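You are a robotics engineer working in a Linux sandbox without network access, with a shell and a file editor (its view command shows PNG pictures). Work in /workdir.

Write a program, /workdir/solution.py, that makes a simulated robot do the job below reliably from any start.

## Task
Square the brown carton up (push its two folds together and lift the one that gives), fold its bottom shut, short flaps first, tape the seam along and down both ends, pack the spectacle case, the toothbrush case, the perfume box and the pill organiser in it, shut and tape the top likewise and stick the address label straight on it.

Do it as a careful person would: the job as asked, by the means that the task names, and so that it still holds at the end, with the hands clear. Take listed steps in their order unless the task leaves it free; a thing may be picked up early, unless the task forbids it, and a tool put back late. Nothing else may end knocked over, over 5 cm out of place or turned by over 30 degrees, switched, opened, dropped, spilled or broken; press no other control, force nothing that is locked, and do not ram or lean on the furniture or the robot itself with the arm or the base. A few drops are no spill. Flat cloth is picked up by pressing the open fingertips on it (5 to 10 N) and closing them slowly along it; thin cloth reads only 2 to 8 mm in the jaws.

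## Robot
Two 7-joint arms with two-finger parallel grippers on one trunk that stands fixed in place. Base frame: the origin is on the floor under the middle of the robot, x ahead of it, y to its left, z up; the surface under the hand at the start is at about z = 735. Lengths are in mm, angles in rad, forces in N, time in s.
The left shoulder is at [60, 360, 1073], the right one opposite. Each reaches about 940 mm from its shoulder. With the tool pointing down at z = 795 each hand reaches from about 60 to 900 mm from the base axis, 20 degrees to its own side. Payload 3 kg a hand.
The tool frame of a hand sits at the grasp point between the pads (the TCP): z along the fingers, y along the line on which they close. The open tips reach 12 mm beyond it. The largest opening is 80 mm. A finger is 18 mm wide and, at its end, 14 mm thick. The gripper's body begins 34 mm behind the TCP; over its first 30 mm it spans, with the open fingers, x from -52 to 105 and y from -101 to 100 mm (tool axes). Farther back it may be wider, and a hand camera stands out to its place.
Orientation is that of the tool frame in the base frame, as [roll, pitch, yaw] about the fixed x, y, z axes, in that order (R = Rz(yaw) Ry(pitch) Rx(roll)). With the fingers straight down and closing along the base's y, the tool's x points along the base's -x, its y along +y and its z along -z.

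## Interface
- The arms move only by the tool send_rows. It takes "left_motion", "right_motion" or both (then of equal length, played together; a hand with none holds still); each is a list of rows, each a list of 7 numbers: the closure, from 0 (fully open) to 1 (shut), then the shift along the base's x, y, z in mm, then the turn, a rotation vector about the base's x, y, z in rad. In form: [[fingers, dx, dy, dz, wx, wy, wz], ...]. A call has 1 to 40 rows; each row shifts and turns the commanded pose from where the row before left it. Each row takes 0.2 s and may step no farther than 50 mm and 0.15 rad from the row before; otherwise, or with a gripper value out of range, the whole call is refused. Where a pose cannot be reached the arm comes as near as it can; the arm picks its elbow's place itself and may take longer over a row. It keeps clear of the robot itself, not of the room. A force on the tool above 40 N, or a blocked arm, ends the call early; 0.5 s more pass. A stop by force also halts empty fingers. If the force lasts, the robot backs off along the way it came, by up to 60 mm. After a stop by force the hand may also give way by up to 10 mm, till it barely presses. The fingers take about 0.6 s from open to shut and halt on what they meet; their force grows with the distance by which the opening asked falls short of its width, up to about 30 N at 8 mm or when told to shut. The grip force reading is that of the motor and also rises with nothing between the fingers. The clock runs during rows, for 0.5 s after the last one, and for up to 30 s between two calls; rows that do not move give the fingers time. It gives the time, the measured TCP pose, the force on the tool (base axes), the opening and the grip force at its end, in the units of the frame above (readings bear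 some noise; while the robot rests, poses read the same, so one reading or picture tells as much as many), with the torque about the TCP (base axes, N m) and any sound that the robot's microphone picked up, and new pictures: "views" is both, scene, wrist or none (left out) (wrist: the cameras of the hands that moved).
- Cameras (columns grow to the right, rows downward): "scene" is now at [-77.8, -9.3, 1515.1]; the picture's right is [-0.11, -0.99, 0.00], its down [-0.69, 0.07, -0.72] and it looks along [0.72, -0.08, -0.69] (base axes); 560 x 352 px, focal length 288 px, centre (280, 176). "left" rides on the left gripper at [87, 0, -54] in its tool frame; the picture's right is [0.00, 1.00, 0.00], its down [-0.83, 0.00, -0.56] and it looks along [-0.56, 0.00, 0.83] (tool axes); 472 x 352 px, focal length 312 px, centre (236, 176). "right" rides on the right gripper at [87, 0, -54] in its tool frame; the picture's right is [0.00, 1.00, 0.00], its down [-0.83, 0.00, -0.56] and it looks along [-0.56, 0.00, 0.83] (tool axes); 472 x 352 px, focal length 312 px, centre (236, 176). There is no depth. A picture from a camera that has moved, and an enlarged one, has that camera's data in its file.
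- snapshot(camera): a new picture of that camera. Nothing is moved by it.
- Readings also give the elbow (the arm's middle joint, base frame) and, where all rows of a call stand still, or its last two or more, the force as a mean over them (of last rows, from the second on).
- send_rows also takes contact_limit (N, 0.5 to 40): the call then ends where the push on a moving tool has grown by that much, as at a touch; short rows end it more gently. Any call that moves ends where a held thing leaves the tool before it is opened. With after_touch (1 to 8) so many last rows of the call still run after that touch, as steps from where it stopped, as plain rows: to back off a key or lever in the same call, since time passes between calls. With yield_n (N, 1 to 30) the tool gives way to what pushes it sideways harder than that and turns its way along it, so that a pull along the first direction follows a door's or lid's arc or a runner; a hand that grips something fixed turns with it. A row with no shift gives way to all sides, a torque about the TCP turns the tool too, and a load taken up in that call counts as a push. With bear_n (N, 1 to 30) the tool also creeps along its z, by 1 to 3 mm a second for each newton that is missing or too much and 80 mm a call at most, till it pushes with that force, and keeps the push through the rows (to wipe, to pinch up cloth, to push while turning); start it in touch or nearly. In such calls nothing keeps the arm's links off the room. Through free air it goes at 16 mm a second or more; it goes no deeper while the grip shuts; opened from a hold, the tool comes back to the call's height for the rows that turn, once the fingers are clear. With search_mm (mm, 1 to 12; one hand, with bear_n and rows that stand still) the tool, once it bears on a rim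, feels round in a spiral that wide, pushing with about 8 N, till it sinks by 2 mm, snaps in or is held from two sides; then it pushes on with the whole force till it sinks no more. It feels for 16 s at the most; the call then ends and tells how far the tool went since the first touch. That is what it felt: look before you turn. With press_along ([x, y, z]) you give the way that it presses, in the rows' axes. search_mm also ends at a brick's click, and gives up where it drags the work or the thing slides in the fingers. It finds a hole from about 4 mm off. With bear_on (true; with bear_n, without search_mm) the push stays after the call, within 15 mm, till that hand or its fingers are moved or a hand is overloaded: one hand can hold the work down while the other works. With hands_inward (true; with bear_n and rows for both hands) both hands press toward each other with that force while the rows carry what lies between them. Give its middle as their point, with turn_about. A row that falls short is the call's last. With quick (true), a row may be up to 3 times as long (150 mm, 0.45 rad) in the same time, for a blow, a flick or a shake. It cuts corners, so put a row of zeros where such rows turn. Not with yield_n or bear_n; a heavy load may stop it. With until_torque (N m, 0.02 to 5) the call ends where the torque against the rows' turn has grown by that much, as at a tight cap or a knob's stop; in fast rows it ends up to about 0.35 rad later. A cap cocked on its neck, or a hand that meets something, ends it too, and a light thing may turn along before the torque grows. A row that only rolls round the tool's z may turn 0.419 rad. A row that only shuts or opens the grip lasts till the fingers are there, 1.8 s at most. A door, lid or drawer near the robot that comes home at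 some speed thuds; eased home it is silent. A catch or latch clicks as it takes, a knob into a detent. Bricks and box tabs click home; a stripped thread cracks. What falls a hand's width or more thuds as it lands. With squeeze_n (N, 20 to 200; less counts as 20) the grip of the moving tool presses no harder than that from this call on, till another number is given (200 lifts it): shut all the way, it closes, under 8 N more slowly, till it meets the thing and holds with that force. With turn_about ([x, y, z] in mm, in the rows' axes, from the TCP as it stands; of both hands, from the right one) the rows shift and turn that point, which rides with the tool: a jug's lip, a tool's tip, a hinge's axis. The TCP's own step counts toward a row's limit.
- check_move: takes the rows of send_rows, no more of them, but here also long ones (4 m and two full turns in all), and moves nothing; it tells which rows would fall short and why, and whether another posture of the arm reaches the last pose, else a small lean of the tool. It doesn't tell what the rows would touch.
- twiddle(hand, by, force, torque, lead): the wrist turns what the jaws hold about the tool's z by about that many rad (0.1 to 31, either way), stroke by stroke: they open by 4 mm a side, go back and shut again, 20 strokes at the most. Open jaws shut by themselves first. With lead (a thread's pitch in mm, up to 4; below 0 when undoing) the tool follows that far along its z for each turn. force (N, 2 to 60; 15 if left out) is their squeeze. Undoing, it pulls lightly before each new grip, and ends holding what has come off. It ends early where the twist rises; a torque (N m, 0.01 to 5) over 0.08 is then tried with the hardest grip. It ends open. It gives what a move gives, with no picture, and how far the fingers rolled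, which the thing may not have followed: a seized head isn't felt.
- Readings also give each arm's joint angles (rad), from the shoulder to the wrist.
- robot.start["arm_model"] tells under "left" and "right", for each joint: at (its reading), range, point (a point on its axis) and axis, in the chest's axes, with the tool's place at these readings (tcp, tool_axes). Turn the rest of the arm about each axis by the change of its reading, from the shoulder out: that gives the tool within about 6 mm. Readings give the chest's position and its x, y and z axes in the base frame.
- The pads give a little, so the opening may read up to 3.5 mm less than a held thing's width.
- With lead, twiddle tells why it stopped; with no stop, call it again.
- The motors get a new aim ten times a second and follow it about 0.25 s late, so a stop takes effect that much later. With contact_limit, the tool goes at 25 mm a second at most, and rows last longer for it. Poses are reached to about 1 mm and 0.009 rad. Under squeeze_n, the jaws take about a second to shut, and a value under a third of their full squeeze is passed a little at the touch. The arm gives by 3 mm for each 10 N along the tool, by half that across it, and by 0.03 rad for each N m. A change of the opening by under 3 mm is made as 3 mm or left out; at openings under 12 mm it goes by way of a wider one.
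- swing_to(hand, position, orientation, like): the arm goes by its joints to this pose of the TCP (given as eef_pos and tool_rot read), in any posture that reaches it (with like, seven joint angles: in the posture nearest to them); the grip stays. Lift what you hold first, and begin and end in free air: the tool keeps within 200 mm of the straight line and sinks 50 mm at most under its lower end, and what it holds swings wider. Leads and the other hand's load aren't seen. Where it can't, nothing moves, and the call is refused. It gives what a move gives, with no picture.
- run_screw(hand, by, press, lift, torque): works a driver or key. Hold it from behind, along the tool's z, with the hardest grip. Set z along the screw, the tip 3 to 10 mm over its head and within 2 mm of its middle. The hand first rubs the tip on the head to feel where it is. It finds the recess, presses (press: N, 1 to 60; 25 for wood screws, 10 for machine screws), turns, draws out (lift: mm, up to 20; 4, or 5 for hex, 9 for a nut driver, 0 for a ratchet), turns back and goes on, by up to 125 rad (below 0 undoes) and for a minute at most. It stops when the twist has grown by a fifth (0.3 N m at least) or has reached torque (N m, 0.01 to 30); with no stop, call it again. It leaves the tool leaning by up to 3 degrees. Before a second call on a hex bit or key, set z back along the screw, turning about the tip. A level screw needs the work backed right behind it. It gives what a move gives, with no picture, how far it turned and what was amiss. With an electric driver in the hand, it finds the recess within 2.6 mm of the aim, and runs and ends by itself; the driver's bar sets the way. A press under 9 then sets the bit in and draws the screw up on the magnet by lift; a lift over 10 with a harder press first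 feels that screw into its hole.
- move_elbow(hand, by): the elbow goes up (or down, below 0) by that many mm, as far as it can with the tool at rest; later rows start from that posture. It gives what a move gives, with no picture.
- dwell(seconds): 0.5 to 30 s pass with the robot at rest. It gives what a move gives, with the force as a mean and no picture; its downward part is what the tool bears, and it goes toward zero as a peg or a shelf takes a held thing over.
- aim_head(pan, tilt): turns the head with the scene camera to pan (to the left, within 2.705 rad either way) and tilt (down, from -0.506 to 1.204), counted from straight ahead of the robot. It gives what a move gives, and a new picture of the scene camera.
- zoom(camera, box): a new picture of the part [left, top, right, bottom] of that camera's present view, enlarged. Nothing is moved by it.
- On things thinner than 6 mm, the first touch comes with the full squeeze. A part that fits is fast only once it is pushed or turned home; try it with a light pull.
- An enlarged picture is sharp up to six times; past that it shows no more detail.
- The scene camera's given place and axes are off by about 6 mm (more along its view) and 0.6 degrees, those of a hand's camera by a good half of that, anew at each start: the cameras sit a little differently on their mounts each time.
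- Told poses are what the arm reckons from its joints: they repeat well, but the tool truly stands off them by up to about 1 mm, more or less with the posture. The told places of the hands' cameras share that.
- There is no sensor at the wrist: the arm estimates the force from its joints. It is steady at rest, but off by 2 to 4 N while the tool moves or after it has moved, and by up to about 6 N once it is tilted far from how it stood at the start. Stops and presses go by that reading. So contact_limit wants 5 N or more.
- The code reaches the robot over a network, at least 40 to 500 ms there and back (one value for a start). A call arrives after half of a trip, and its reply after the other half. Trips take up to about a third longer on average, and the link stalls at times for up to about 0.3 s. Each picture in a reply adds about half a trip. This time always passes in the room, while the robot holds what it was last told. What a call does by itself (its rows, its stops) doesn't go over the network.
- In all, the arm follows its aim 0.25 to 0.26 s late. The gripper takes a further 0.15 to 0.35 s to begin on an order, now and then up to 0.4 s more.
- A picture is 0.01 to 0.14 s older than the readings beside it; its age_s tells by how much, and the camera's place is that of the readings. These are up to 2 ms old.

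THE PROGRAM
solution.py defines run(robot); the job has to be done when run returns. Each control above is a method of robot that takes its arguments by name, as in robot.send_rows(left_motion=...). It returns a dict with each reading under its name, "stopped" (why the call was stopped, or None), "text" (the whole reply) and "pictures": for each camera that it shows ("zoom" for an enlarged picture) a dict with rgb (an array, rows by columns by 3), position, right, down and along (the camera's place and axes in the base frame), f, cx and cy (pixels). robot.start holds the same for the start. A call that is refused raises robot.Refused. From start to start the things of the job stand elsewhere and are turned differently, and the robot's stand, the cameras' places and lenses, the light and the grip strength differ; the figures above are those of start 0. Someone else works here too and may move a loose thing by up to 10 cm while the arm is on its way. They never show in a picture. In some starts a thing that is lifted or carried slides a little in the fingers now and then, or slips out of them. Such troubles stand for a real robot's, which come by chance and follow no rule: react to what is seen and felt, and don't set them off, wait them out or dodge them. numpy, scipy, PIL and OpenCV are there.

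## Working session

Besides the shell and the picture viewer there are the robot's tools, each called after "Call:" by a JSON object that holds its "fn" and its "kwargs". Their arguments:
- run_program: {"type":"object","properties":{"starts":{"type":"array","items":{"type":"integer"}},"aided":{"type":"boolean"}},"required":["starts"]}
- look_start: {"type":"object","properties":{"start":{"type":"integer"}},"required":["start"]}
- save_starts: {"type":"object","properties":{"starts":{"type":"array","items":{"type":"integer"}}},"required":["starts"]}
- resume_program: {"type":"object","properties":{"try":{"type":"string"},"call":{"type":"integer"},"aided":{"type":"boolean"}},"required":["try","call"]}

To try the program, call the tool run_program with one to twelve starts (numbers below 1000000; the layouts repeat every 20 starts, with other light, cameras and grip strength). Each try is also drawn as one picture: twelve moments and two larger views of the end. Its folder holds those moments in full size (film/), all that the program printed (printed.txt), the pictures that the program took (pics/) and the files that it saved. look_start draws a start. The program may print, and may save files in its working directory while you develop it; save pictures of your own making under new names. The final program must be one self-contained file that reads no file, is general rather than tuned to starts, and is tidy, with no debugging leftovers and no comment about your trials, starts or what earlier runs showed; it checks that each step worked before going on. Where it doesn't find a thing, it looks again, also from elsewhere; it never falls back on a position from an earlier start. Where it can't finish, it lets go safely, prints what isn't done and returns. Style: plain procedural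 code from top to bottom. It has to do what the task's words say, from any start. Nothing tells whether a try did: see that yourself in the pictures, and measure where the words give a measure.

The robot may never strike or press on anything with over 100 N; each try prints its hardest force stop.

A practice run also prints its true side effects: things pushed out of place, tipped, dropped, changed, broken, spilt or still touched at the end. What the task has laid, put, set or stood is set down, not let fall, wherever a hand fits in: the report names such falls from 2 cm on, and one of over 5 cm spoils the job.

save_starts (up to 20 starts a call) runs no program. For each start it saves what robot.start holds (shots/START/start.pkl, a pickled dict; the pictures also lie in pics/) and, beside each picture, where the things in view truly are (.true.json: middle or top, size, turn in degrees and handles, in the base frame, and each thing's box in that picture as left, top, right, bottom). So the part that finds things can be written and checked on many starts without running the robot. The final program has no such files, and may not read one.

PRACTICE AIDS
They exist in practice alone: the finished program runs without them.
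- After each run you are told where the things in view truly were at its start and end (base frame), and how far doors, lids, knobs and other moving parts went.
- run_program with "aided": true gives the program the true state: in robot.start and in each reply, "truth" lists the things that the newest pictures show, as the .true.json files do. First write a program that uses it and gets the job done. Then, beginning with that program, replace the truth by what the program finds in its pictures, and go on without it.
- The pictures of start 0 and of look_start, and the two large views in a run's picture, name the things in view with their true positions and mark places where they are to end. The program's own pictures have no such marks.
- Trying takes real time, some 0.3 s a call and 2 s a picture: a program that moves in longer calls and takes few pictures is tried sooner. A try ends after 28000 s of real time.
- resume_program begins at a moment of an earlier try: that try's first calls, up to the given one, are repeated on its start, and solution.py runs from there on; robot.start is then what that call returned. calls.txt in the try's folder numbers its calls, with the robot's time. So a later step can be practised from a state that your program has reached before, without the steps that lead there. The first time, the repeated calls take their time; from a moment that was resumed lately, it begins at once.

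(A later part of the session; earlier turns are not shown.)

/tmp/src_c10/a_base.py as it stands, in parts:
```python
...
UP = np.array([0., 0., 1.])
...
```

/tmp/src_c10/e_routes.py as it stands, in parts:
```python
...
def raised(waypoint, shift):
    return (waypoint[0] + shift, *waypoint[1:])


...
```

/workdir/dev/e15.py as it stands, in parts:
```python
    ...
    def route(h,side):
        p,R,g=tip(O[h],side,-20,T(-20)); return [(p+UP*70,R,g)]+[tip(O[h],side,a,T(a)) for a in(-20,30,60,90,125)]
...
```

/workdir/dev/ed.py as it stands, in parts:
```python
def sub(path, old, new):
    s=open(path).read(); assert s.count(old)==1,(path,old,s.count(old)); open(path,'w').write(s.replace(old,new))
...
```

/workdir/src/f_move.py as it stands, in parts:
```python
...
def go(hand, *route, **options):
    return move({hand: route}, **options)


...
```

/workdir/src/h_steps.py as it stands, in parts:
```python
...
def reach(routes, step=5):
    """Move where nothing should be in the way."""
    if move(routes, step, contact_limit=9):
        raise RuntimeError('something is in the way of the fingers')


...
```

```bash
cd /workdir; cat src/f_move.py src/g_look.py
```

```text
# ---------------------------------------------------------------- moving

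def call(name, **arguments):
    try:
        reply = getattr(S['robot'], name)(**arguments)
    except S['robot'].Refused as refusal:
        raise RuntimeError('%s was refused: %s' % (name, refusal))
    S.update(reply)
    if 'left the tool' in (reply.get('stopped') or ''):
        S['held'] = {}
    return reply


def pose(hand):
    return vec(*S[hand + '_eef_pos']), Rotation.from_euler('xyz', S[hand + '_tool_rot']).as_matrix()


def joints(hand):
    return vec(*S[hand + '_joint angles'])


def other(hand):
    return HANDS[hand == 'left']


def move(routes, step=45, angle=.14, **options):
    """Play the hands' routes together. True if it ended at a touch that was asked for; any other stop is an error."""
    rows, aim = {hand: [] for hand in routes}, dict(S['aim'])
    for ways in zip(*routes.values()):
        changes = {}
        for hand, way in zip(routes, ways):
            changes[hand] = np.r_[way[0] - aim[hand][0], Rotation.from_matrix(way[1] @ aim[hand][1].T).as_rotvec()]
            aim[hand] = way[:2]
            S['closure'][hand] = way[2] if len(way) > 2 else S['closure'][hand]
        n = int(max(max(np.linalg.norm(c[:3]) / step, np.linalg.norm(c[3:]) / angle) for c in changes.values()) - 1e-6) + 1
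        for hand in routes:
            rows[hand] += [np.r_[S['closure'][hand], changes[hand] / n].tolist()] * n
    count = len(rows[hand])
    for part in np.array_split(np.arange(count), (count + 39) // 40):
        stopped = call('send_rows', **{hand + '_motion': rows[hand][part[0]:part[-1] + 1] for hand in routes}, **options)['stopped']
        if stopped:
            break
    for hand in routes:
        S['aim'][hand] = pose(hand) if stopped or 'bear_n' in options else aim[hand]
    if stopped and 'as much as was asked' not in stopped:
        raise RuntimeError('a move was stopped: ' + stopped)
    return bool(stopped)


def go(hand, *route, **options):
    return move({hand: route}, **options)


def shift(hand, by, **options):
    return go(hand, raised(S['aim'][hand], by), **options)


def grip(hand, closure, **options):
    go(hand, (*S['aim'][hand], closure), **options)
    return S[hand + '_width']


def bear_down(hand, force):
    """Press down and keep the push while the other hand works."""
    go(hand, *[S['aim'][hand]] * 8, bear_n=force, press_along=[0, 0, -1], bear_on=True)


def lift_off(hand, by):
    """End such a push."""
    shift(hand, by, step=15)
    S['aim'][hand] = pose(hand)


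def crowding(gap, wanted):
    return 10 * np.clip(1 - gap / wanted, 0, None) ** 2


def room_boxes():
    """The wall to the right of the table and the door frame that stands out from it."""
    near, right, _ = S['table']
    return [block((-500, right - 500, 0), (1500, right - 15, 2500)), block((-500, right - 500, 0), (near + 10, right + 105, 2500))]


def strain(hand, q, avoid=()):
    """How near the postures come to the joints' limits, the room, the things and the balls to avoid."""
    margin = np.minimum(q - LIMITS[:, 0], LIMITS[:, 1] - q)
    margin[..., 3] = np.minimum(margin[..., 3], q[..., 3] - .45)
    balls = arm_balls(hand, q)
    boxes = room_boxes() + [box for name in ('carton', 'label') for box in S['boxes'].get(name, ())]
    gap = np.minimum(distance(balls, boxes), balls[..., 2] - TABLE - 45) - ARM_RADII
    cost = crowding(margin, .35).sum(-1) + crowding(gap.min(-1), 30)
    if len(avoid):
        squares = (balls ** 2).sum(-1)[..., None] - 2 * balls @ avoid[:, :3].T + (avoid[:, :3] ** 2).sum(1)
        cost += crowding(((np.sqrt(np.maximum(squares, 0)) - avoid[:, 3]).min(-1) - ARM_RADII).min(-1), 50)
    return cost


def plan(hand, routes, avoid=(), like=None):
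    """The easiest of the routes, as (cost, the posture to begin it in, route)."""
    best = (np.inf, None, None)
    for route in routes:
        poses = dense(route)
        q = postures(hand, *poses[0])
        if len(q):
            path = track(hand, q, poses)
            miss = np.linalg.norm(chain(hand, path)[-1][0] - np.array([p for p, _ in poses])[:, None], axis=-1)
            cost = (strain(hand, path, avoid) + miss ** 2).max(0)
            if like is None:
                cost += .5 * (path[..., 1:3] ** 2).sum(-1).mean(0) + .05 * ((q - REST) ** 2).sum(1)
            else:
                cost += 10 * ((q - like) ** 2).sum(1)
            if cost.min() < best[0]:
                best = (cost.min(), q[cost.argmin()], route)
    return best


def swing_straight(hand, q, splits=3):
    """Go to a posture by the joints, in halves where the whole way is refused."""
    p, R = chain(hand, q)[-1]
    try:
        reply = call('swing_to', hand=hand, position=p.tolist(), orientation=Rotation.from_matrix(R).as_euler('xyz').tolist(), like=q.tolist())
    except RuntimeError:
        if not splits:
            raise
        swing_straight(hand, (joints(hand) + q) / 2, splits - 1)
        return swing_straight(hand, q, splits - 1)
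    S['aim'][hand] = pose(hand)
    if reply['stopped']:
        raise RuntimeError('a swing was stopped: ' + reply['stopped'])


def swing(hand, q):
    """Go to a posture: along a straight line with a load, and by way of higher ones if the direct way comes near something."""
    def nearest(q, goal):
        return np.clip(track(hand, q, between(chain(hand, q)[-1], goal, 40, .15))[-1, 0], LIMITS[:, 0] + .1, LIMITS[:, 1] - .1)

    def higher(q):
        return nearest(q, raised(chain(hand, q)[-1], 120 * UP))

    def cost(way):
        path = np.vstack([np.linspace(a, b, 14)[1:] for a, b in zip([now] + way, way)])
        fingers = np.vstack([hand_balls(p, R) for p, R in zip(*chain(hand, path)[-1])])
        apart = np.linalg.norm(fingers[:, None, :3] - arm[:, :3], axis=-1) - fingers[:, 3:] - arm[:, 3]
        return strain(hand, path, arm).max() + crowding(min(room(fingers, boxes), apart.min()), 30)

    now = joints(hand)
    if np.abs(q - now).max() < .02:
        return
    arm = np.vstack([np.c_[arm_balls(other(hand), joints(other(hand))), ARM_RADII], hand_balls(*pose(other(hand)))])
    boxes = room_boxes() + things()
    ways = [[q], [higher(q), q], [higher(now), q], [higher(now), higher(q), q], [REST, q], [higher(now), REST, higher(q), q]]
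    costs = [cost(way) + .5 * len(way) for way in ways]
    if hand in S['held']:
        line = between(chain(hand, now)[-1], chain(hand, q)[-1], 150, .5)
        ways.append([nearest(start, goal) for start, goal in zip(np.linspace(now, q, len(line) + 1)[1:], line[:-1])] + [q])
        costs.append(cost(ways[-1]) - 5)
    for posture in ways[np.argmin(costs)]:
        if np.abs(posture - joints(hand)).max() > .01:
            swing_straight(hand, posture)


def enter(hand, routes, **options):
    """Swing to the beginning of the easiest route and give that route."""
    cost, q, route = plan(hand, routes, **options)
    if cost > 100:
        raise RuntimeError('out of the reach of the %s arm' % hand)
    swing(hand, q)
    go(hand, route[0])
    return route


def rest(*hands):
    for hand in hands or HANDS:
        swing(hand, REST)


def set_down(hand, there):
    """Lower what a hand holds till it touches or is there, let it go and go up again."""
    above = S['aim'][hand]
    if go(hand, raised(there, 25 * UP), step=5, contact_limit=10):
        raise RuntimeError('something is in the way of what the hand holds')
    go(hand, raised(there, -3 * UP), step=3, contact_limit=6)
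    del S['held'][hand]
    grip(hand, 1 - (S[hand + '_width'] + 10) / 80, squeeze_n=200)
    go(hand, above, step=25)


def let_go(*hands):
    """Set down what these hands still hold, open them and take them out of the way, as far as each of these can be done."""
    def lower_carton():
        move({hand: [raised(S['aim'][hand], (TABLE + 70 - S['aim'][hand][0][2]) * UP)] for hand in HANDS}, 5, contact_limit=10)

    def put_back(hand):
        grasp = S['held'][hand]
        shift(hand, 100 * UP, step=20)
        set_down(hand, enter(hand, [[raised(grasp, 200 * UP), grasp]])[1])

    def withdraw(hand):
        S['held'].pop(hand, None)
        grip(hand, min(S['closure'][hand], .7), squeeze_n=200)
        if S['aim'][hand][0][2] < TABLE + 330:
            shift(hand, 10 * UP - 45 * S['aim'][hand][1][:, 2], step=10)
            shift(hand, 90 * UP, step=25)

    for hand in hands:
        S['aim'][hand] = pose(hand)
    if len(S['held']) == 2:
        parts = [(lower_carton,)]
    else:
        parts = [(put_back, hand) for hand in hands if hand in S['held'] and S[hand + '_width'] > 5]
    for part, *arguments in parts + [(part, hand) for part in (withdraw, rest) for hand in hands]:
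        try:
            part(*arguments)
        except RuntimeError as trouble:
            print('While letting go,', trouble)


def attempt(step, *arguments, hands=HANDS, tries=3):
    """Do a step; where it goes wrong, let go with these hands and begin it again."""
    for _ in range(tries - 1):
        try:
            return step(*arguments)
        except RuntimeError as trouble:
            print('Trying again, because', trouble)
            let_go(*hands)
    return step(*arguments)


# ---------------------------------------------------------------- finding things

def head_view():
    S['head'] = make_view('scene', call('snapshot', camera='scene')['pictures']['scene'])
    return S['head']


def zoom_view(place, z, half):
    """An enlarged picture of the head camera that spans half mm to either side of a place."""
    pixel, depth = project(S['head'], vec(place[0], place[1], z))
    whole = vec(*S['head']['rgb'].shape[1::-1]) / 2
    size = whole * min(half * S['head']['f'] / depth / whole[0], 1)
    middle = np.clip(pixel, size, 2 * whole - size)
    box = np.r_[middle - size, middle + size].astype(int).tolist()
    return make_view('scene', call('zoom', camera='scene', box=box)['pictures']['zoom'])


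def hand_view(hand):
    return make_view(hand, call('snapshot', camera=hand)['pictures'][hand])


def views_round(hand, place, stations):
    """A hand's pictures of a place, taken from above at these (bearing toward its own side, height)."""
    def station(bearing, z):
        out = heading(bearing if hand == 'left' else -bearing)[0]
        wish = vec(place[0], place[1], z) + 200 * out, tool(-UP, out), 0.
        inward = unit((SHOULDER[hand] - wish[0]) * vec(1, 1, 0))
        return raised(wish, inward * next((by for by in range(0, 300, 15) if in_reach(hand, raised(wish, inward * (by - 20)))), 300))

    route = [station(*x) for x in stations]
    views = []
    for waypoint in enter(hand, [route]):
        go(hand, waypoint)
        views.append(hand_view(hand))
    rest(hand)
    if hand not in S['white']:
        set_white(views)
    return views


def table_edges(view):
    """The table's near, right and left edge, where its top stands out most from the floor."""
    def rise(profile):
        return np.nan_to_num(profile[6:] - profile[:-6])

    x, y = np.arange(440., 1040, 4), np.arange(-980., 720, 4)
    points = np.stack([*np.meshgrid(x, y, indexing='ij'), np.full((len(x), len(y)), TABLE)], -1)
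    grey = sample(view['rgb'].min(2), project(view, points)[0])
    near = x[3 + rise(np.percentile(grey[:72, 95:295], 70, axis=1)).argmax()]
    steps, y = rise(np.percentile(grey[(x > near + 10) & (x < near + 300)], 70, axis=0)), y[3:-3]
    fitting = np.abs(y - y[:, None] - TABLE_LENGTH) < 50
    right, left = np.unravel_index(((steps[:, None] - steps) * fitting).argmax(), fitting.shape)
    return near, y[right], y[left]


def looks(name):
    """How a thing looks: its model, colour, height, area in a picture and the yaws to try."""
    if name in ITEMS:
        (length, width, height), rounding = ITEMS[name]
        return (lambda x, y, yaw: brick(x, y, yaw, (length - rounding, width - rounding, height)),
                name, TABLE + height / 2, .7 * length * (width + height), (0, 60, 120))
    return {'flat carton': (flat_carton, 'carton', TABLE + 8, 72000, (0,)),
            'tape gun': (gun, 'gun', TABLE + GUN_HEIGHT, 17000, (-90, 30, 150)),
            'label': (label, 'label', TABLE + LABEL_HEIGHT, 4500, (0,))}[name]


def sightings(name, hands):
    """Ever wider looks for a thing, as (views, places where it may be)."""
    _, colour, z, area, _ = looks(name)
    half = 140 + .7 * area ** .5
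    if name in S['place']:
        yield [zoom_view(S['place'][name], z, half)] + [hand_view(hand) for hand in hands], [S['place'][name]]
    rest(*hands or HANDS)
    for spot in patches(head_view(), colour, z, area):
        yield [zoom_view(spot, z, half)], []
    for hand in hands or HANDS:
        for y in (0, 330 if hand == 'left' else -330):
            yield views_round(hand, (760, y), [(180, 1100)]), []


def note(name, place):
    S['place'][name] = place
    if name in ITEMS:
        S['boxes'][name] = brick(*place, ITEMS[name][0])
    else:
        S['boxes'][name] = {'flat carton': flat_carton, 'tape gun': gun, 'label': feeder}[name](*place)
    return place


def locate(name, *hands):
    """Find a thing on the table with the head camera and those of these hands, and note where it is."""
    model, colour, z, area, yaws = looks(name)
    for views, starts in sightings(name, hands):
        starts += [(*spot[:2], yaw) for spot in patches(views[0], colour, z, area) for yaw in yaws]
        fits = [fit(model, guess, (50, 50, 30), shade, views) for guess in search(model, starts, colour, views)[:2]
                for shade in ((colour, 'paper') if name == 'label' else (colour,))]
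        place, match = max(fits, key=lambda result: result[1], default=(None, 0))
        if match > .5:
            return note(name, place)
    raise RuntimeError('the %s is not to be seen' % name)


def measure_carton(flaps, *hands):
    """Measure the standing carton, whose upper flaps should stand at these angles. Gives its place and their angles."""
    def model(*values):
        return carton(*values, upright=S['upright'])

    guess, z = S['place']['carton'], TABLE + RIM[S['upright']] - 40
    for wide in (False, True):
        views = [zoom_view(guess, z, 450 if wide else 300)] + [hand_view(hand) for hand in hands]
        starts = [(*spot[:2], yaw) for spot in patches(views[0], 'carton', z, 60000) for yaw in range(0, 180, 45)] if wide else [guess]
        start = search(model, [(*place, *flaps, 0) for place in starts + [guess] * wide], 'carton', views)[0]
        values, match = fit(model, start, (30, 30, 15, 12, 12, 12, 12, 8), 'carton', views, (14, 8, 4, 4))
        if match > .55:
            if not 0 <= values[2] < 180:
                values = np.r_[values[:2], values[2] % 180, np.roll(values[3:7], 2), values[7]]
            S['place']['carton'], S['boxes']['carton'], S['shear'] = values[:3], model(*values), values[7]
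            return values[:3], values[3:7]
    raise RuntimeError('the carton does not stand as it should')


def things(*but):
    """The boxes of all known things but these."""
    return [box for name, boxes in S['boxes'].items() if name not in but for box in boxes]


def roomiest(wish, xs, ys, gap):
    """The place, shifted from wish by one of the xs and ys, that best keeps gap(shift) at 15 mm or more."""
    shifts = [vec(x, y, 0) for x in xs for y in ys]
    return wish + max(shifts, key=lambda by: min(gap(by), 15) - .06 * np.linalg.norm(by))
```

```bash
cd /workdir; cat src/h_steps.py
```

```text
# ---------------------------------------------------------------- loose things

def survey():
    """Find the table and the things on it, and measure on the flat carton how the cameras sit on their mounts."""
    for hand in HANDS:
        swing_straight(hand, REST)
    S['head'] = make_view('scene', call('aim_head', pan=0, tilt=.72)['pictures']['scene'])
    S['table'] = table_edges(S['head'])
    set_white([S['head']])
    flat = locate('flat carton')
    views = [view for hand in HANDS for view in views_round(hand, flat, ((80, 1060), (140, 1130), (195, 1080)))]
    views.append(zoom_view(flat, TABLE, 330))
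    flat, match = fit(flat_carton, flat, (50, 50, 20), 'carton', views, (25, 14, 8, 4, 4), ('scene',) + HANDS)
    if match < .7:
        S['mount'] = {camera: np.zeros(6) for camera in S['mount']}
        raise RuntimeError('the pictures of the flat carton disagree')
    note('flat carton', flat)
    S['table'] = table_edges(S['head'])
    for name in (*ITEMS, 'tape gun', 'label'):
        locate(name)


def moved(name, before, after):
    """Whether two places of a thing differ by more than the hands allow for."""
    return np.linalg.norm((after - before)[:2]) > 2.5 or abs(wrap(after[2] - before[2])) > (3 if name in ITEMS else 1.5)


def approach(name, routes_to):
    """Bring the hands to the beginning of routes to a thing, till it is seen from there to lie where they expect it."""
    for _ in range(6):
        before = S['place'][name]
        routes = {hand: enter(hand, choices) for hand, choices in routes_to(before).items()}
        there = {hand: joints(hand) for hand in routes}
        if not moved(name, before, locate(name, *routes)) and all(np.allclose(joints(hand), q, atol=.02) for hand, q in there.items()):
            return routes
    raise RuntimeError('the %s does not keep still' % name)


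def reach(routes, step=5):
    """Move where nothing should be in the way."""
    if move(routes, step, contact_limit=9):
        raise RuntimeError('something is in the way of the fingers')


def grasps(name, place, hand):
    """Ways down to an item's long sides: the plain ones where they have room and are in reach, or else the next best."""
    (_, width, height), _ = ITEMS[name]
    along, across = heading(place[2])
    away = unit((place - SHOULDER[hand]) * vec(1, 1, 0))
    ways = []
    for (spare, aside), lean, side in product(((24, 0), (14, 0), (24, 5), (24, -5)),
                                              (0 * UP, .18 * across, -.18 * across, .19 * away, .37 * away), (along, -along)):
        grasp = tip_at(vec(place[0], place[1], TABLE + height - 13) + across * aside, lean - UP, side, 1 - (width + spare) / 80)
        merit = min(room(hand_balls(*grasp), things(name)), 4) - (24 - spare + abs(aside)) / 20 - 6 * np.linalg.norm(lean)
        if in_reach(hand, raised(grasp, 225 * UP)):
            ways.append((merit, [raised(grasp, 120 * UP), grasp]))
    return [way for merit, way in ways if merit > max(merit for merit, _ in ways) - .2]


def hand_for(name):
    return HANDS[int(S['place'][name][1] < np.mean(S['table'][1:]))]


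def take(name):
    """Lift an item a little with the hand on its side of the table. Gives that hand and its pose at the grasp."""
    (_, width, height), _ = ITEMS[name]
    hand = hand_for(name)
    grasp = approach(name, lambda place: {hand: grasps(name, place, hand)})[hand][1]
    go(hand, raised(grasp, 45 * UP))
    reach({hand: [grasp]})
    grip(hand, 1., squeeze_n=20)
    S['held'][hand] = grasp[:2]
    del S['boxes'][name]
    shift(hand, 55 * UP, step=12)
    if S[hand + '_width'] < min(width, height) - 6:
        raise RuntimeError('the fingers missed the ' + name)
    return hand, grasp[:2]


def clear_away(name, needed):
    """Put an item aside if it lies within the balls that are needed."""
    def gap(by):
        corners = S['boxes'][name][0] + by
        inside = min((corners.min(0)[:2] - (near, right)).min(), left - corners[:, 1].max())
        return min(room(needed, S['boxes'][name], -by), room(specks(S['boxes'][name]), things(name), by) - 8, inside + 5)

    near, right, left = S['table']
    if name not in S['boxes']:
        locate(name)
    for _ in range(3):
        if room(needed, S['boxes'][name]) > 3:
            return
        goal = roomiest(S['place'][name], range(-100, 61, 10), range(-120, 121, 10), gap)
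        hand, grasp = take(name)
        by = (goal - S['place'][name]) * vec(1, 1, 0)
        shift(hand, by, step=25)
        set_down(hand, raised(grasp, by))
        note(name, goal)
        shift(hand, 65 * UP)
        locate(name, hand)
        rest(hand)
    raise RuntimeError('there is no room for the ' + name)


# ---------------------------------------------------------------- the carton

def holding_plan(place):
    """The cost of taping the carton at a place, and the left arm's posture beside the way of the right one."""
    poses = dense([way for ways in taping_routes(place, S['upright']).values() for way in ways])[::2]
    taping, q, _ = plan('right', [poses], like=TAPING_POSTURE)
    if q is None:
        return np.inf, None
    arm = [np.c_[arm_balls('right', q), ARM_RADII] for q in track('right', q, poses)[:, 0]]
    holding, q, _ = plan('left', [[hold(place, S['upright'], True, 0)]], np.vstack(arm + [hand_balls(*p)[[6, 18, 22]] for p in poses]))
    return taping + holding, q


def closing_site():
    """Where both arms can shut and tape the carton, clear of the feeder, the tape gun, the wall and the table's edge."""
    near, right, _ = S['table']
    upright = S['upright']
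    least = near + (70 if upright else 90)
    x = max(least, 685, 0 if upright else min(near + 115, 710))
    wish = vec(x, np.clip(max(S['place']['tape gun'][1] + 290, right + 605), np.interp(x, [700, 730], [-95, -25]), -20), 126)
    parts = closing_routes(wish, upright, SPREAD if upright else TUCKED).values()
    routes = [[way for part in parts for way in part.get(hand, ())] for hand in HANDS] + [[hold(wish, upright, True, 0)]]
    if not upright:
        routes += [turning_route(hand, wish, wish)[:4] for hand in HANDS]
    balls = np.vstack([swept(route) for route in routes] + [footprint(wish)])
    boxes = [*S['boxes']['label'], *S['boxes']['tape gun']]
    site = roomiest(wish, np.arange(0, max(least - x, -40) - 1, -10), range(-40, 31, 10), lambda by: room(balls, boxes, by))
    return min((site + vec(0, 0, spin) for spin in (0, -3, 3)), key=lambda place: holding_plan(place + vec(5, -5, 0))[0])


def footprint(place):
    """Balls round the table's part in which the standing carton turns."""
    return np.array([(place[0] + 140 * cos(a), place[1] + 140 * sin(a), TABLE + 12, 12) for a in range(0, 360, 8)])


def slide_flat(goal):
    """Slide the flat carton under the right hand's open fingertips."""
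    def routes_to(flat):
        press = tip_at(vec(flat[0], flat[1], TABLE + 25), -UP, heading(flat[2] + 180)[0], 0.)
        route = [raised(press, 150 * UP), press]
        return {'right': [route, other_way(route)]}

    go('right', approach('flat carton', routes_to)['right'][1])
    shift('right', -25 * UP, step=2, contact_limit=7)
    bear_down('right', 8)
    shift('right', (goal - S['place']['flat carton']) * vec(1, 1, 0), step=4, bear_n=8)
    lift_off('right', 150 * UP)
    rest('right')


def make_room(site):
    """Slide the flat carton and shift the items till the hands have room to square it up and stand it at site."""
    def hands(flat, stages):
        return np.vstack([swept([way for _, routes in squaring_routes(flat, site)[stages] for way in routes[hand]]) for hand in HANDS])

    for _ in range(5):
        goal = flat = locate('flat carton')
        at_folds, fixed = hands(flat, slice(6)), [*S['boxes']['label'], *S['boxes']['tape gun']]
        if room(at_folds, fixed) < 2:
            xs = np.arange(0, np.clip(S['table'][0] + 70 - flat[0], -70, -1), -10)
            goal = roomiest(flat, xs, range(-50, 51, 10), lambda by: room(at_folds, fixed, by))
        slide = (goal != flat).any()
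        needed = [hands(goal, slice(None)), footprint(site)] + [specks(flat_carton(*goal)) + vec(0, 0, 0, 8)] * int(slide)
        for place in pulling_places(S['place']['tape gun']):
            needed += [hand_balls(*at_gun(place, 0, .38)), specks(gun(*place))]
        for name in ITEMS:
            attempt(clear_away, name, np.vstack(needed))
        if not slide:
            return
        slide_flat(goal)
    raise RuntimeError('there is no room at the folds')


def square_up():
    """Push the folds together, open the carton and stand it on its top flaps."""
    def routes_to(flat):
        return {hand: [[way for _, routes in squaring_routes(flat, site) for way in routes[hand]]] for hand in HANDS}

    site = S['site'] = vec(*closing_site()[:2], 64)
    make_room(site)
    approach('flat carton', routes_to)
    for i, (step, routes) in enumerate(squaring_routes(S['place']['flat carton'], site)):
        move(routes, step)
        if i == 5:
            if S['left_contact_force'][1] - S['right_contact_force'][1] < 2:
                raise RuntimeError('the carton did not open')
            S['held'] = dict.fromkeys(HANDS)
    S['held'] = {}
    del S['boxes']['flat carton']
    S['place']['carton'], S['boxes']['carton'] = site, carton(*site)
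    rest()
    measure_carton(OPEN)


def confirm(flaps):
    """Make sure, with the hands about to touch it, that the carton still stands where it was measured."""
    before = S['place']['carton']
    change = measure_carton(flaps)[0] - before
    if np.linalg.norm(change[:2]) > 10 or abs(wrap(change[2])) > 5:
        raise RuntimeError('the carton has been moved')
    S['place']['carton'] = before


def bend_square():
    """Push the folds together once more where the carton has sprung back too far or stands askew."""
    angle = 127
    for _ in range(4):
        place, _ = measure_carton(OPEN)
        if S['shear'] < 5 and np.linalg.norm((place - S['site']) * vec(1, 1, 3)) < 45:
            return
        routes = {hand: enter(hand, [bending_route(hand, place, S['shear'], S['site'], angle)]) for hand in HANDS}
        confirm(OPEN)
        for part, step in ((slice(1, 2), 25), (slice(2, 5), 6), (slice(5, 6), 45)):
            move({hand: route[part] for hand, route in routes.items()}, step, .04)
        S['place']['carton'], S['boxes']['carton'] = S['site'], carton(*S['site'])
        rest()
        angle += 4
    raise RuntimeError('the carton does not stay square')


def tuck_short_flaps():
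    place, _ = measure_carton(OPEN)
    routes = min(({hand: tucking_route(hand, place, side) for hand in HANDS} for side in (1, -1)),
                 key=lambda routes: sum(plan(hand, [route])[0] for hand, route in routes.items()))
    for hand, route in routes.items():
        enter(hand, [route])
    confirm(OPEN)
    move(routes, 20)
    rest()
    measure_carton(TUCKED)


def drag(goal, flaps):
    """Drag the carton to goal by a flap that stands up."""
    for _ in range(4):
        place, angles = measure_carton(flaps)
        if np.linalg.norm((goal - place)[:2]) < 10 and abs(wrap(goal[2] - place[2])) < 3:
            return place, angles
        routes = dragging_routes(place, goal, S['upright'], (1, 3) if S['upright'] else (0, 2))
        hand = min(HANDS, key=lambda hand: plan(hand, routes)[0])
        route = enter(hand, routes)
        confirm(flaps)
        go(hand, route[1], step=20)
        grip(hand, 1.)
        go(hand, *route[2:-2], step=15, angle=.08)
        grip(hand, .4)
        go(hand, route[-1])
        S['place']['carton'] = goal
        S['boxes']['carton'] = carton(*goal, *flaps, upright=S['upright'])
        rest(hand)
    raise RuntimeError('the carton does not follow the hand')


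def fold():
    """Shut the upper flaps, the short ones first, and leave the left hand holding them down."""
    upright = S['upright']
    place, flaps = drag(closing_site(), SPREAD if upright else TUCKED)
    parts = closing_routes(place, upright, flaps)
    for hand in HANDS:
        enter(hand, [[way for part in parts.values() for way in part.get(hand, ())]])
    confirm(flaps)
    move(parts['shorts'], 10)
    move(parts['hold shorts'], 6)
    move(parts['reach long'], 20)
    if not 1.5 < grip('left', 1.) < 8:
        raise RuntimeError('the fingers missed the long flap')
    for name, step in (('first long', 6), ('cross over', 30), ('second long', 8)):
        move(parts[name], step)
    grip('left', .75)
    for name, step in (('let go', 10), ('press', 6), ('reach seam', 20), ('take over', 4), ('shift', 30), ('press again', 3)):
        move(parts[name], step)
    shift('left', 20 * UP)
    shift('left', heading(place[2])[0] * 80 + 100 * UP)
    hold_seam(measure_carton(SHUT)[0])
    shift('right', 130 * UP)
    rest('right')
    if measure_carton(SHUT)[1].min() < 78:
        raise RuntimeError('the flaps are not shut')


def hold_seam(place):
    """Hold the flaps down with the left hand, in a posture that will leave the right arm room to tape."""
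    def at(beside, height):
        return hold(place, S['upright'], beside, height)

    u, w = heading(place[2])
    above = raised(at(False, 120), u * 60 + w * 40)
    q = holding_plan(place)[1]
    if q is None:
        raise RuntimeError('the carton stands out of reach')
    swing('left', track('left', q, dense([at(True, 0), at(True, 35), at(False, 35), at(False, 0), above]))[-1, 0])
    go('left', at(False, 30), at(False, 4), step=20)
    bear_down('left', 18)
    S['beside'] = False


# ---------------------------------------------------------------- taping

def at_gun(place, height, closure):
    """The right hand's waypoint over the tape gun, rolled about the handle where it would not reach upright."""
    for roll in range(0, 41, 4):
        frame = turn(UP, place[2]) @ turn(vec(1, 0, 0), roll * -np.sign(sin(place[2])))
        grasp = vec(place[0], place[1], TABLE + GUN_HEIGHT + roll / 5) + frame @ GUN_GRASP[0], frame @ GUN_GRASP[1], closure
        if in_reach('right', grasp):
            break
    return raised(grasp, height * frame[:, 2])


def pulling_places(place):
    """The places by which the tape gun is pulled nearer, till the upright hand reaches it."""
    places = [place]
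    while at_gun(places[-1] + vec(8, 0, 0) * (len(places) > 1), 0, 0.)[0][2] > TABLE + GUN_HEIGHT + GUN_GRASP[0][2] + .1:
        places.append(places[-1] - vec(8, 0, 0))
    return places


def hub():
    """The pixels that the red hub of the tape roll fills in the right hand's picture."""
    red = mask(hand_view('right'), 'hub')[:240].astype(np.uint8)
    outlines = cv2.findContours(cv2.morphologyEx(red, cv2.MORPH_OPEN, np.ones((7, 7), np.uint8)), cv2.RETR_EXTERNAL, cv2.CHAIN_APPROX_SIMPLE)[0]
    filled = np.zeros_like(red)
    if outlines:
        cv2.fillConvexPoly(filled, cv2.convexHull(max(outlines, key=cv2.contourArea)), 1)
    return filled > 0


def gun_slipped():
    now = hub()
    return (now ^ S['hub']).sum() > .1 * (now | S['hub']).sum()


def grasp_gun():
    route = approach('tape gun', lambda place: {'right': [[at_gun(place, height, .38) for height in (170, 50, 0)]]})['right']
    S.setdefault('home', S['place']['tape gun'])
    go('right', route[1])
    reach({'right': route[2:]})
    if not 16 < grip('right', 1.) < 36:
        raise RuntimeError('the fingers missed the tape gun')
    S['hub'], S['held']['right'] = hub(), route[2][:2]


def release_gun(goal):
    del S['held']['right']
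    grip('right', .62)
    grip('right', .38)
    go('right', at_gun(goal, 170, .38))
    note('tape gun', goal)
    change = locate('tape gun', 'right') - goal
    if np.linalg.norm(change[:2]) > 20 or abs(wrap(change[2], 360)) > 12:
        raise RuntimeError('the tape gun does not lie where it should')


def take_gun():
    """Lift the tape gun in an upright grasp, for which a far one is first pulled nearer."""
    for _ in range(3):
        grasp_gun()
        places = pulling_places(S['place']['tape gun'])
        if len(places) == 1:
            shift('right', 10 * UP, step=3)
            return shift('right', 230 * UP, step=25)
        go('right', *[at_gun(place, 0, 1.) for place in places], step=5, angle=.04)
        release_gun(places[-1])
    raise RuntimeError('the tape gun is out of reach')


def lay_gun_down():
    """Lay the tape gun where it was first taken; the table levels it if it has tipped in the fingers."""
    if 'right' not in S['held']:
        take_gun()
    enter('right', [[at_gun(S['home'], height, 1.) for height in (240, 0)]])
    go('right', at_gun(S['home'], 130 if gun_slipped() else 30, 1.), step=25)
    go('right', at_gun(S['home'], -3, 1.), step=3, contact_limit=14)
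    release_gun(S['home'])


def press_roller(start, toward, give):
    """Press the roller on the card, from start on, till the arm gives by so many mm. Gives the shift that this took."""
    def lag():
        (aim, wanted), (p, R) = S['aim']['right'], pose('right')
        return (aim - p + (wanted - R) @ GUN_GRASP[1].T @ (ROLLER - GUN_GRASP[0])) @ toward

    go('right', start, step=5, angle=.06)
    free = lag()
    for _ in range(6):
        missing = give - (lag() - free); S.setdefault('lags', []).append(round(float(lag()), 1))
        if missing < .7:
            break
        shift('right', toward * min(missing, give), step=3)
    return S['aim']['right'][0] - start[0]


def roll_strip():
    """Roll the tape gun over the seam and both ends while the left hand keeps the flaps down."""
    def roll(name, by, step):
        go('right', *[raised(way, by) for way in parts[name]], step=step, angle=.06)

    take_gun()
    upright, place = S['upright'], S['place']['carton']
    parts, u = taping_routes(place, upright), heading(place[2])[0]
    enter('right', [[way for ways in parts.values() for way in ways]], like=TAPING_POSTURE)
    bear_down('left', 18)
    if gun_slipped() or go('right', *parts['come'], step=5, contact_limit=14) or gun_slipped():
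        go('right', parts['come'][0], step=20)
        lay_gun_down()
        raise RuntimeError('the tape gun does not sit in the fingers as it should')
    roll('first end', press_roller(parts['first end'][0], u, 6), 4)
    roll('first edge', 0, 5)
    down = press_roller(parts['seam'][0], -UP, 4)
    roll('seam', down, 8)
    if not S['beside']:
        lift_off('left', 45 * UP)
        go('left', hold(place, upright, True, 35), hold(place, upright, True, 3), step=25)
        S['beside'] = True
    bear_down('left', 18)
    roll('rest of seam', down, 12)
    roll('second edge', 0, 6)
    roll('second end', press_roller(parts['second end'][0], -u, 6), 5)
    roll('leave', 0, 25)


def taped():
    """Whether there is tape, which is redder than the card beside it, all along the seam and well down both ends."""
    def contrast(view, line):
        across = np.arange(-60, 61, 2)
        points = np.array([[at(a, b, h) for b in across] for a, h in line])
        colours = sample(cv2.GaussianBlur(view['rgb'], (0, 0), 1), project(view, points)[0])
        redness = np.log((colours[..., 0] + 3) / (colours[..., 2] + 3))
        return np.median(redness[:, abs(across) < 15], 1) - np.median(redness[:, abs(across) > 33], 1)

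    place = S['place']['carton']
    u, w, at = carton_axes(place, S['upright'])
    contrasts = [contrast(zoom_view(place, at(0, 0, 0)[2], 220), [(a, 3) for a in range(-110, 111, 10)])]
    for hand, end in zip(HANDS, (1, -1)):
        enter(hand, [[(at(a * end, 0, h), tool(w * lean - UP, u * end), 0.)]
                     for a, h, lean in ((220, 130, 0), (200, 90, 0), (170, 60, 0), (190, 80, .45))])
        contrasts.append(contrast(hand_view(hand), [(end * (HALF_LONG + CARD), h) for h in range(-15, -46, -10)]))
        rest(hand)
    S['contrasts'] = np.concatenate(contrasts)
    return np.concatenate(contrasts).min() > .1


def tape():
    """Tape the flaps that the left hand holds shut, once more if the strip has gaps."""
    for _ in range(3):
        attempt(roll_strip, hands=['right'], tries=4)
        lift_off('left', 70 * UP + 40 * heading(S['place']['carton'][2])[1])
        attempt(lay_gun_down, hands=['right'], tries=4)
        del S['home']
        rest('right', 'left')
        place, flaps = measure_carton(SHUT)
        if flaps.min() < 78:
            break
        if taped():
            return
        hold_seam(place)
    raise RuntimeError('the tape does not hold')


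# ---------------------------------------------------------------- packing

def packing_site():
    """Where the carton can be turned over and spread open within the left arm's reach, and leaves room above the items."""
    def gap(by):
        return min(room(hands, boxes, by) + 8, room(body, palms, by), 4 * (752 - np.linalg.norm((wish + by - SHOULDER['left'])[:2])))

    near, right, left = S['table']
    wish = vec(max(675, near + 55), min((left + right) / 2 + 110, -10), 59)
    routes = [route for hand in HANDS for route in (turning_route(hand, S['place']['carton'], wish)[-4:], spreading_route(hand, wish, True))]
    hands, body = np.vstack([swept(route) for route in routes]), specks(carton(*wish, *SPREAD, upright=True))
    boxes = things('carton')
    palms = boxes + [stand([block((-52, -107, 55), (52, 107, 200))], *S['place'][name])[0] for name in ITEMS if name in S['boxes']]
    return roomiest(wish, np.arange(0, max(near + 55 - wish[0], -30) - 1, -10), range(-70, 121, 10), gap)


def turn_over():
    """Turn the carton onto its taped bottom, between both hands."""
    place, _ = measure_carton(SHUT)
    goal = packing_site()
    routes = {hand: turning_route(hand, place, goal) for hand in HANDS}
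    for hand, route in routes.items():
        enter(hand, [route])
    confirm(SHUT)
    for first, last, step, angle in ((1, 2, 20, .14), (2, 3, 4, .14), (3, 5, 8, .04), (5, -4, 45, .14), (-4, -3, 10, .14),
                                     (-3, -2, 3, .14), (-2, -1, 8, .14), (-1, None, 30, .14)):
        S['held'] = dict.fromkeys(HANDS * (first in (3, 5, -4, -3)))
        move({hand: route[first:last] for hand, route in routes.items()}, step, angle)
    S['upright'], S['place']['carton'] = True, goal
    S['boxes']['carton'] = carton(*goal, upright=True)
    rest()
    measure_carton(OPEN)


def spread():
    """Bend the long flaps outward, so that the hands can reach into the carton."""
    place, _ = measure_carton(OPEN)
    routes = {hand: enter(hand, [route, other_way(route)]) for hand in HANDS for route in [spreading_route(hand, place, True)]}
    confirm(OPEN)
    move(routes, 12)
    S['boxes']['carton'] = carton(*place, *SPREAD, upright=True)
    rest()
    if measure_carton(SPREAD)[1][::2].max() > -50:
        raise RuntimeError('the long flaps do not stay out')


def drops(name, place):
    """Ways down into the carton for an item: the first two lie side by side, the others on top of them."""
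    index = list(ITEMS).index(name)
    lane, lean = (38, -42)[index % 2], (20, 12)[index // 2]
    depth = (42 + (HALF_WIDE - abs(lane)) * sin(lean)) / cos(lean)
    u, w, at = carton_axes(place, True)
    ends = [tip_at(at(0, lane, -depth) - 10 * side, w * np.sign(lane) * sin(lean) - UP * cos(lean), side, 1.) for side in (u, -u)]
    return [[raised(end, 200 * UP), end] for end in ends]


def lies_inside(name, place):
    """Whether a hand's camera sees the item in the carton."""
    hand = hand_for(name)
    enter(hand, drops(name, place))
    view = hand_view(hand)
    rest(hand)
    mouth = brick(*place, (2 * HALF_LONG, 2 * HALF_WIDE, RIM[True]))
    scale = project(view, mouth[0].mean(0))[1] / view['f']
    S['inside'] = (mask(view, name) & (silhouette(view, mouth) > 0)).sum() * scale ** 2 / np.prod(ITEMS[name][0][:2]), view
    return S['inside'][0] > .2


def pack(name):
    place, _ = measure_carton(SPREAD)
    if name not in S['boxes']:
        if lies_inside(name, place):
            return
        locate(name)
    hand, _ = take(name)
    shift(hand, 170 * UP)
    set_down(hand, enter(hand, drops(name, place))[1])
    if not lies_inside(name, place):
        raise RuntimeError('the %s is not in the carton' % name)
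```

```bash
cd /workdir; cat src/i_label.py src/z_run.py; ls dev; cat dev/build.py dev/lg.sh dev/ed.py; cat dev/harness*.py 2>/dev/null | head -150
```

```text
# ---------------------------------------------------------------- the label

def peeling_route(place):
    """The left hand's way to the label's free end, where it pinches it, and off the feeder with it."""
    u, w = heading(place[2])
    return [tip_at(vec(place[0], place[1], TABLE + LABEL_HEIGHT + h) + u * (a - 57), u * cos(32) - UP * sin(32), -w, closure)
            for a, h, closure in ((-40, 150, .6), (-20, 3, .6), (15, 3, .6), (15, 12, .6), (0, 32, 1.), (-30, 170, 1.))]


def laying_routes(place):
    """The left hand's ways to lay the label along the near long flap, far end first, and to leave it; the right one's to pin it."""
    u, w, at = carton_axes(place, True)

    def pinch(a, h, closure):
        return tip_at(at(a, LABEL_LANE, h), -u * cos(42) - UP * sin(42), w, closure)

    lay = [pinch(a, h, 1.) for a, h in ((1, 150), (1, 92), (5, 76), (21, 58), (33, 38), (38, 20))]
    leave = [pinch(a, h, .85) for a, h in ((38, 24), (85, 26), (125, 120))]
    pin = [tip_at(at(a, LABEL_LANE, h), u * sin(25) - UP * cos(25), -u, 1.) for a, h in ((-67, 116), (-41, 26), (-41, 9))]
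    return lay, leave, pin


def take_label():
    """Peel the label off the feeder. Gives the left hand's orientation."""
    route = approach('label', lambda place: {'left': [peeling_route(place), other_way(peeling_route(place))]})['left']
    for way, step in zip(route[1:4], (20, 5, 2)):
        go('left', way, step=step)
    grip('left', 1.)
    go('left', *route[4:], step=8)
    view = zoom_view(S['place']['label'], TABLE + LABEL_HEIGHT, 150)
    seat = (silhouette(view, label(*S['place']['label'])) > 0) & ~view['hidden']
    if (mask(view, 'paper') & seat).sum() > .5 * seat.sum():
        raise RuntimeError('the label is still on the feeder')
    return route[0][1]


def measure_label():
    """The place of the label on the carton's top."""
    def model(x, y, yaw):
        return label(x, y, yaw, RIM[True] + CARD)

    place, _ = measure_carton(SHUT)
    middle = carton_axes(place, True)[2](0, LABEL_LANE, CARD)
    views = [zoom_view(middle, middle[2], 170)]
    found, match = fit(model, search(model, [(*middle[:2], place[2])], 'paper', views)[0], (30, 30, 20), 'paper', views)
    if match < .55:
        raise RuntimeError('the label is not on the carton')
    return found


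def lay_label():
    """Lay the label on the carton; the right hand pins it while the left one draws its finger off the glue."""
    facing = take_label()
    lay, leave, pin = laying_routes(S['place']['carton'])
    if facing[2, 1] * lay[0][1][2, 1] < 0:
        lay, leave = other_way(lay), other_way(leave)
    enter('left', [lay + leave])
    enter('right', [pin])
    go('left', *lay[1:], step=6)
    go('right', pin[1], step=15)
    go('right', pin[2], step=3)
    bear_down('right', 8)
    go('left', *leave[:2], step=4)
    go('left', leave[2], step=20)
    lift_off('right', 100 * UP)
    rest()
    measure_label()


def press_label():
    """Press the label down all over with the right hand's shut fingertips."""
    def finger(a, b, h):
        return tip_at(at(a, b, top + h), -UP, -u, 1.)

    u, _, at = carton_axes(measure_label(), True)
    top = CARD
    go('right', enter('right', [[finger(0, 0, 90), finger(0, 0, 12), finger(48, 0, 0), finger(-48, 0, 0)]])[1], step=25)
    go('right', finger(0, 0, 1), step=3)
    bear_down('right', 8)
    top += (pose('right')[0] - finger(0, 0, 0)[0])[2]
    lift_off('right', 12 * UP)
    for b, way in ((0, 1), (22, -1), (-22, 1)):
        for a in np.linspace(-48, 48, 7) * way:
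            go('right', finger(a, b, 5), step=10)
            go('right', finger(a, b, -3), finger(a, b, -3), finger(a, b, 5), step=3)
    shift('right', 100 * UP)
    rest()
    if abs(wrap(measure_label()[2] - S['place']['carton'][2])) > 4:
        raise RuntimeError('the label does not lie straight')
# ---------------------------------------------------------------- the job

def begin(robot):
    S.update(robot.start, robot=robot, place={}, boxes={}, white={}, held={}, upright=False,
             mount={camera: np.zeros(6) for camera in ('scene',) + HANDS}, closure=dict.fromkeys(HANDS, 0.))
    S['aim'] = {hand: pose(hand) for hand in HANDS}


# What is to be done, how often it may be begun, and the step with its arguments.
STEPS = [('find the things', 2, survey), ('open the carton', 3, square_up), ('square the carton up', 2, bend_square),
         ('bend the short bottom flaps in', 2, tuck_short_flaps),
         ('fold the bottom shut', 3, fold), ('tape the bottom', 1, tape), ('turn the carton over', 2, turn_over),
         ('spread the top flaps', 2, spread), *[('pack the ' + name, 4, pack, name) for name in ITEMS],
         ('fold the top shut', 3, fold), ('tape the top', 1, tape),
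         ('lay the label on', 3, lay_label), ('press the label down straight', 2, press_label)]


def run(robot):
    begin(robot)
    for done, (_, tries, *step) in enumerate(STEPS):
        try:
            attempt(*step, tries=tries)
        except Exception as trouble:
            print('Stopping, because', trouble)
            print('Not done:', '; '.join(step[0] for step in STEPS[done:]))
            return let_go(*HANDS)
    print('The carton is packed, taped and labelled.')
L.py
L2.py
P.py
build.py
e1.py
e10.py
e11.py
e12.py
e13.py
e14.py
e15.py
e16.py
e17.py
e18.py
e19.py
e2.py
e20.py
e21.py
e22.py
e23.py
e24.py
e25.py
e26.py
e27.py
e28.py
e29.py
e3.py
e30.py
e31.py
e32.py
e33.py
e34.py
e35.py
e36.py
e37.py
e38.py
e39.py
e4.py
e40.py
e41.py
e42.py
e43.py
e44.py
e5.py
e6.py
e7.py
e8.py
e9.py
ed.py
fake.py
g1.py
g2.py
harness.py
kin.py
last.sh
lay.py
lg.sh
lib0.py
lib1.py
lib2.py
lib3.py
lib4.py
lib5.py
lib6.py
mk.sh
mont.py
vt.py
"""build.py [final] | [run folder prefix or -] [state tag] [first] [last] [extra files]"""
import sys,glob,base64,pickle
src=''.join(open(f).read() for f in sorted(glob.glob('/workdir/src/?_*.py'))); a=sys.argv[1:]
if a[0]!='final':
    res=None
    if a[0]!='-':
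        d=sorted(glob.glob('/workdir/runs/%s*'%a[0]))[0]; b=open('%s/state_%s.pkl'%(d,a[1]),'rb').read(); res=base64.b64encode(b).decode(); print('resume',d.split('/')[-1],'call',pickle.loads(b)[1])
    src+='\nRESUME=%r\nFIRST,LAST=%s,%s\n'%(res,a[2],a[3])+open('/workdir/dev/harness.py').read()+''.join(open(f).read() for f in a[4:])
compile(src,'solution.py','exec'); open('/workdir/solution.py','w').write(src)
#!/bin/bash
for d in $(ls -d /workdir/runs/$(basename $(ls -d /workdir/runs/[0-9]* | tail -1) | cut -c1-3)*); do echo "=== $(basename $d)"; cut -c1-260 $d/log.txt | sed 's/ w0.0 g[12].\..//g; s/  */ /g; s/\[ /[/g' | grep -E "${1:-.}"; grep -A12 Traceback $d/printed.txt | tail -6; done
def sub(path, old, new):
    s=open(path).read(); assert s.count(old)==1,(path,old,s.count(old)); open(path,'w').write(s.replace(old,new))
def span(path, a, b, new):
    s=open(path).read(); i=s.index(a); j=s.index(b,i) if b else len(s); open(path,'w').write(s[:i]+new+s[j:])
A,B,C,D,E,F,G,H,I,Z=['/workdir/src/'+n+'.py' for n in 'a_base b_kin c_models d_see e_routes f_move g_look h_steps i_label z_run'.split()]
HA='/workdir/dev/harness.py'

# ---- dev harness
import pickle, base64, builtins, traceback, time
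from PIL import Image
np.set_printoptions(precision=1, suppress=True, linewidth=200)
TR = {}; N = [0]
def log(*a):
    with open('log.txt', 'a') as f: builtins.print('[%d]' % N[0], *a, file=f)
_call = call
def extra():
    return ' | '.join(l for l in S['text'].split('\n') if not any(l.startswith(k) for k in('time_s','left_','right_','chest','head pan','pictures','stops so')) and 'joints allow' not in l).replace('the force on the tool changed by as much as was asked','touch').replace("; the commanded pose now lies on the row's line, as far along as the tool got",'')[:170]
def call(name, **k):
    N[0] += 1
    r = _call(name, **k); t = r.get('truth')
    if t:
        t = t['things'] if isinstance(t, dict) else t
        TR.update({x['name']: x for x in t}); S['seen'] = [x['name'] for x in t]
    if name in ('send_rows', 'swing_to') and (r.get('stopped') or 'reach' in r['text'] or 'thud' in r['text'] or 'crack' in r['text']): log('  ', name, extra())
    return r
def show(tag=''):
    log(tag, *['%s p%s F%s w%s g%s' % (h[0], np.array(S[h+'_eef_pos']), np.array(S[h+'_contact_force']), S[h+'_width'], S[h+'_grasp_force']) for h in HANDS], extra())
def true_place(name):
    try:
        if name in ITEMS: t = TR[name]; return vec(*t['centre'][:2], t['yaw'])
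        if name == 'tape gun': t = TR['red tape gun']; return vec(*t['handles'][0][:2], t['yaw'])
        if name == 'label': t = TR['address label']; return vec(*t['centre'][:2], t['yaw'] + 90)
        c = TR['brown carton']
        if name == 'flat carton': return vec(*(vec(*c['centre'][:2]) + 85 * heading(c['yaw'])[0][:2]), c['yaw'] + 90)
        return vec(*(vec(*c['centre']) - (1 if c['centre'][2] < 830 else -1) * 86.75 * np.cross(UP, heading(c['yaw'])[0]))[:2], c['yaw'])
    except KeyError: return None
def err(name, p):
    t = true_place(name)
    return '' if t is None else 'err %s' % vec(*(p - t)[:2], wrap(p[2] - t[2]))
def true_flaps():
    k = 't' if S['upright'] else 'b'
    return ' '.join(n.split()[2][:2] + '=%g' % t['now'] for n, t in sorted(TR.items()) if 'now' in t and n in S.get('seen', ()) and n.split()[3][0] == k)
def save(view, name, boxes=None, colour=None):
    im = view['rgb'].copy()
    if colour: m = mask(view, colour).astype(np.uint8); im[(m - cv2.erode(m, np.ones((3, 3), np.uint8))) > 0] = (0, 255, 255); im[view['hidden']] //= 2
    if boxes is not None: s = silhouette(view, boxes); im[(s - cv2.erode(s, np.ones((3, 3), np.uint8))) > 0] = (255, 0, 0)
    Image.fromarray(im).save(name + '.png')
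_fit = fit
def fit(model, guess, spread, colour, views, *a):
    v, m = _fit(model, guess, spread, colour, views, *a); S['fit'] = (v, m)
    S.setdefault('fits', []).append(round(float(m), 2))
    for i, view in enumerate(views[:3]): save(view, 'f%03d_%d' % (N[0], i), model(*v), colour)
    if len(a) > 1 or len(guess) > 3 or len(views) > 1: pickle.dump(dict(views=[{k: x for k, x in w.items() if k not in COLOURS} for w in views], S=state(), TR=dict(TR), guess=guess), open('f%03d.pkl' % N[0], 'wb'))
    return v, m
_locate = locate
def locate(name, *hands):
    S['fits'] = []; p = _locate(name, *hands); log(name, hands or '', p, err(name, p), S['fits']); return p
_measure = measure_carton
def measure_carton(flaps, *hands):
    S['fits'] = []
    try: return _measure(flaps, *hands)
    finally: v = S['fit'][0]; log('carton', v, err('carton', v[:3]), S['fits'], true_flaps())
_hub = hub
def hub():
    h = _hub(); t = TR.get('red tape gun'); o = ''
    if t and 'red tape gun' in S['seen']:
        p, R = pose('right'); G = GUN_GRASP[1] @ R.T; H = G @ (vec(*t['handles'][0]) - p); D = G @ (vec(*t['centre']) - t['handles'][0]); o = 'true tcp %s dir %s' % (-H, D)
    b = S.get('hub', h); log('hub', h.sum(), '%.3f' % ((h ^ b).sum() / max((h | b).sum(), 1)), o, 'grip', S['right_grasp_force'], 'F', S['right_contact_force']); return h
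_ml = measure_label
def measure_label():
    S['fits'] = []
    try: return _ml()
    finally: t = TR.get('address label', {}); log('label on', S['fit'][0], err('label', S['fit'][0]), S['fits'], t.get('tilt'), t.get('foot_top_z'))
_plan = plan
def plan(hand, routes, *a, **k):
    r = _plan(hand, routes, *a, **k)
    if r[0] > 25 and S.get('verbose'): log('   plan', hand, '%.1f' % r[0], r[1])
    return r
def print(*a): log('PRINT', *a); builtins.print(*a)
_taped = taped
def taped():
    r = _taped(); log('taped', r, '%.2f' % S['contrasts'].min() if r and S['contrasts'].min() > .2 else (100 * S.pop('contrasts')).astype(int).tolist()); return r
_inside = lies_inside
def lies_inside(name, place):
    r = _inside(name, place); share, view = S.pop('inside'); log('inside', name, '%.2f' % share); save(view, 'in%03d' % N[0], None, name); return r
_press = press_roller
def press_roller(*a):
    n = N[0]; r = _press(*a); log('press %.1f in %d' % (r @ a[1], N[0] - n), S.pop('lags'), 'F', S['right_contact_force']); return r
_move = move
def move(routes, *a, **k):
    r = _move(routes, *a, **k)
    for h in routes:
        miss = S[h + '_eef_pos'] - S['aim'][h][0]
        if np.linalg.norm(miss) > 9: log('   MISS', h, miss, 'F', S[h + '_contact_force'], S[h + '_joint angles'])
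    if S.get('verbose'): show(' '.join('%s=%g' % (n.split()[2][:2], t['now']) for n, t in TR.items() if 'wall' in n and n in S['seen']))
    return r
def state():
    return {k: ({a: b for a, b in v.items() if a in ('position', 'axes', 'f', 'cx', 'cy', 'camera')} | {'rgb': v['rgb'].shape} if k == 'head' else v) for k, v in S.items() if k not in ('robot', 'pictures', 'truth', 'text', 'fit', 'fits')}
def mark(tag):
    pickle.dump((state(), N[0]), open('state_%s.pkl' % tag, 'wb')); log('== mark', tag, 't=%d' % S['time_s'])
def restore(robot):
    begin(robot)
    if RESUME:
        s, N[0] = pickle.loads(base64.b64decode(RESUME)); S.update(s); S['head']['rgb'] = np.zeros(S['head']['rgb'], np.uint8); S['text'] = ''
def run(robot):
    restore(robot)
    try:
        for i, step in list(enumerate(STEPS))[FIRST:LAST]:
            log('##', step[0]); attempt(*step[2:], tries=step[1]); mark(i + 1)
        if 'extra_step' in globals(): extra_step()
    except Exception as e: log('FAILED',repr(e),[(f.name,f.lineno) for f in traceback.extract_tb(e.__traceback__)][1:]); show()
```

```bash
cd /workdir; python3 - <<'E'
exec(open('/workdir/dev/ed.py').read())
sub(I,"""    for way, step in zip(route[1:4], (20, 5, 2)):
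        go('left', way, step=step)
""","""    go('left', raised(route[1], 45 * UP), step=20)
    reach({'left': route[1:2]})
    go('left', route[2], step=5)
    go('left', route[3], step=2)
""")
E
python3 dev/build.py - - 0 16; nproc; ls runs | tail -5; du -sh runs; df -h /workdir | tail -1
```

```text
2
089_start13
089_start15
089_start6
090_start15
090_start6
1.4G	runs
/dev/vda        252G  2.8G   79G   4% /
```

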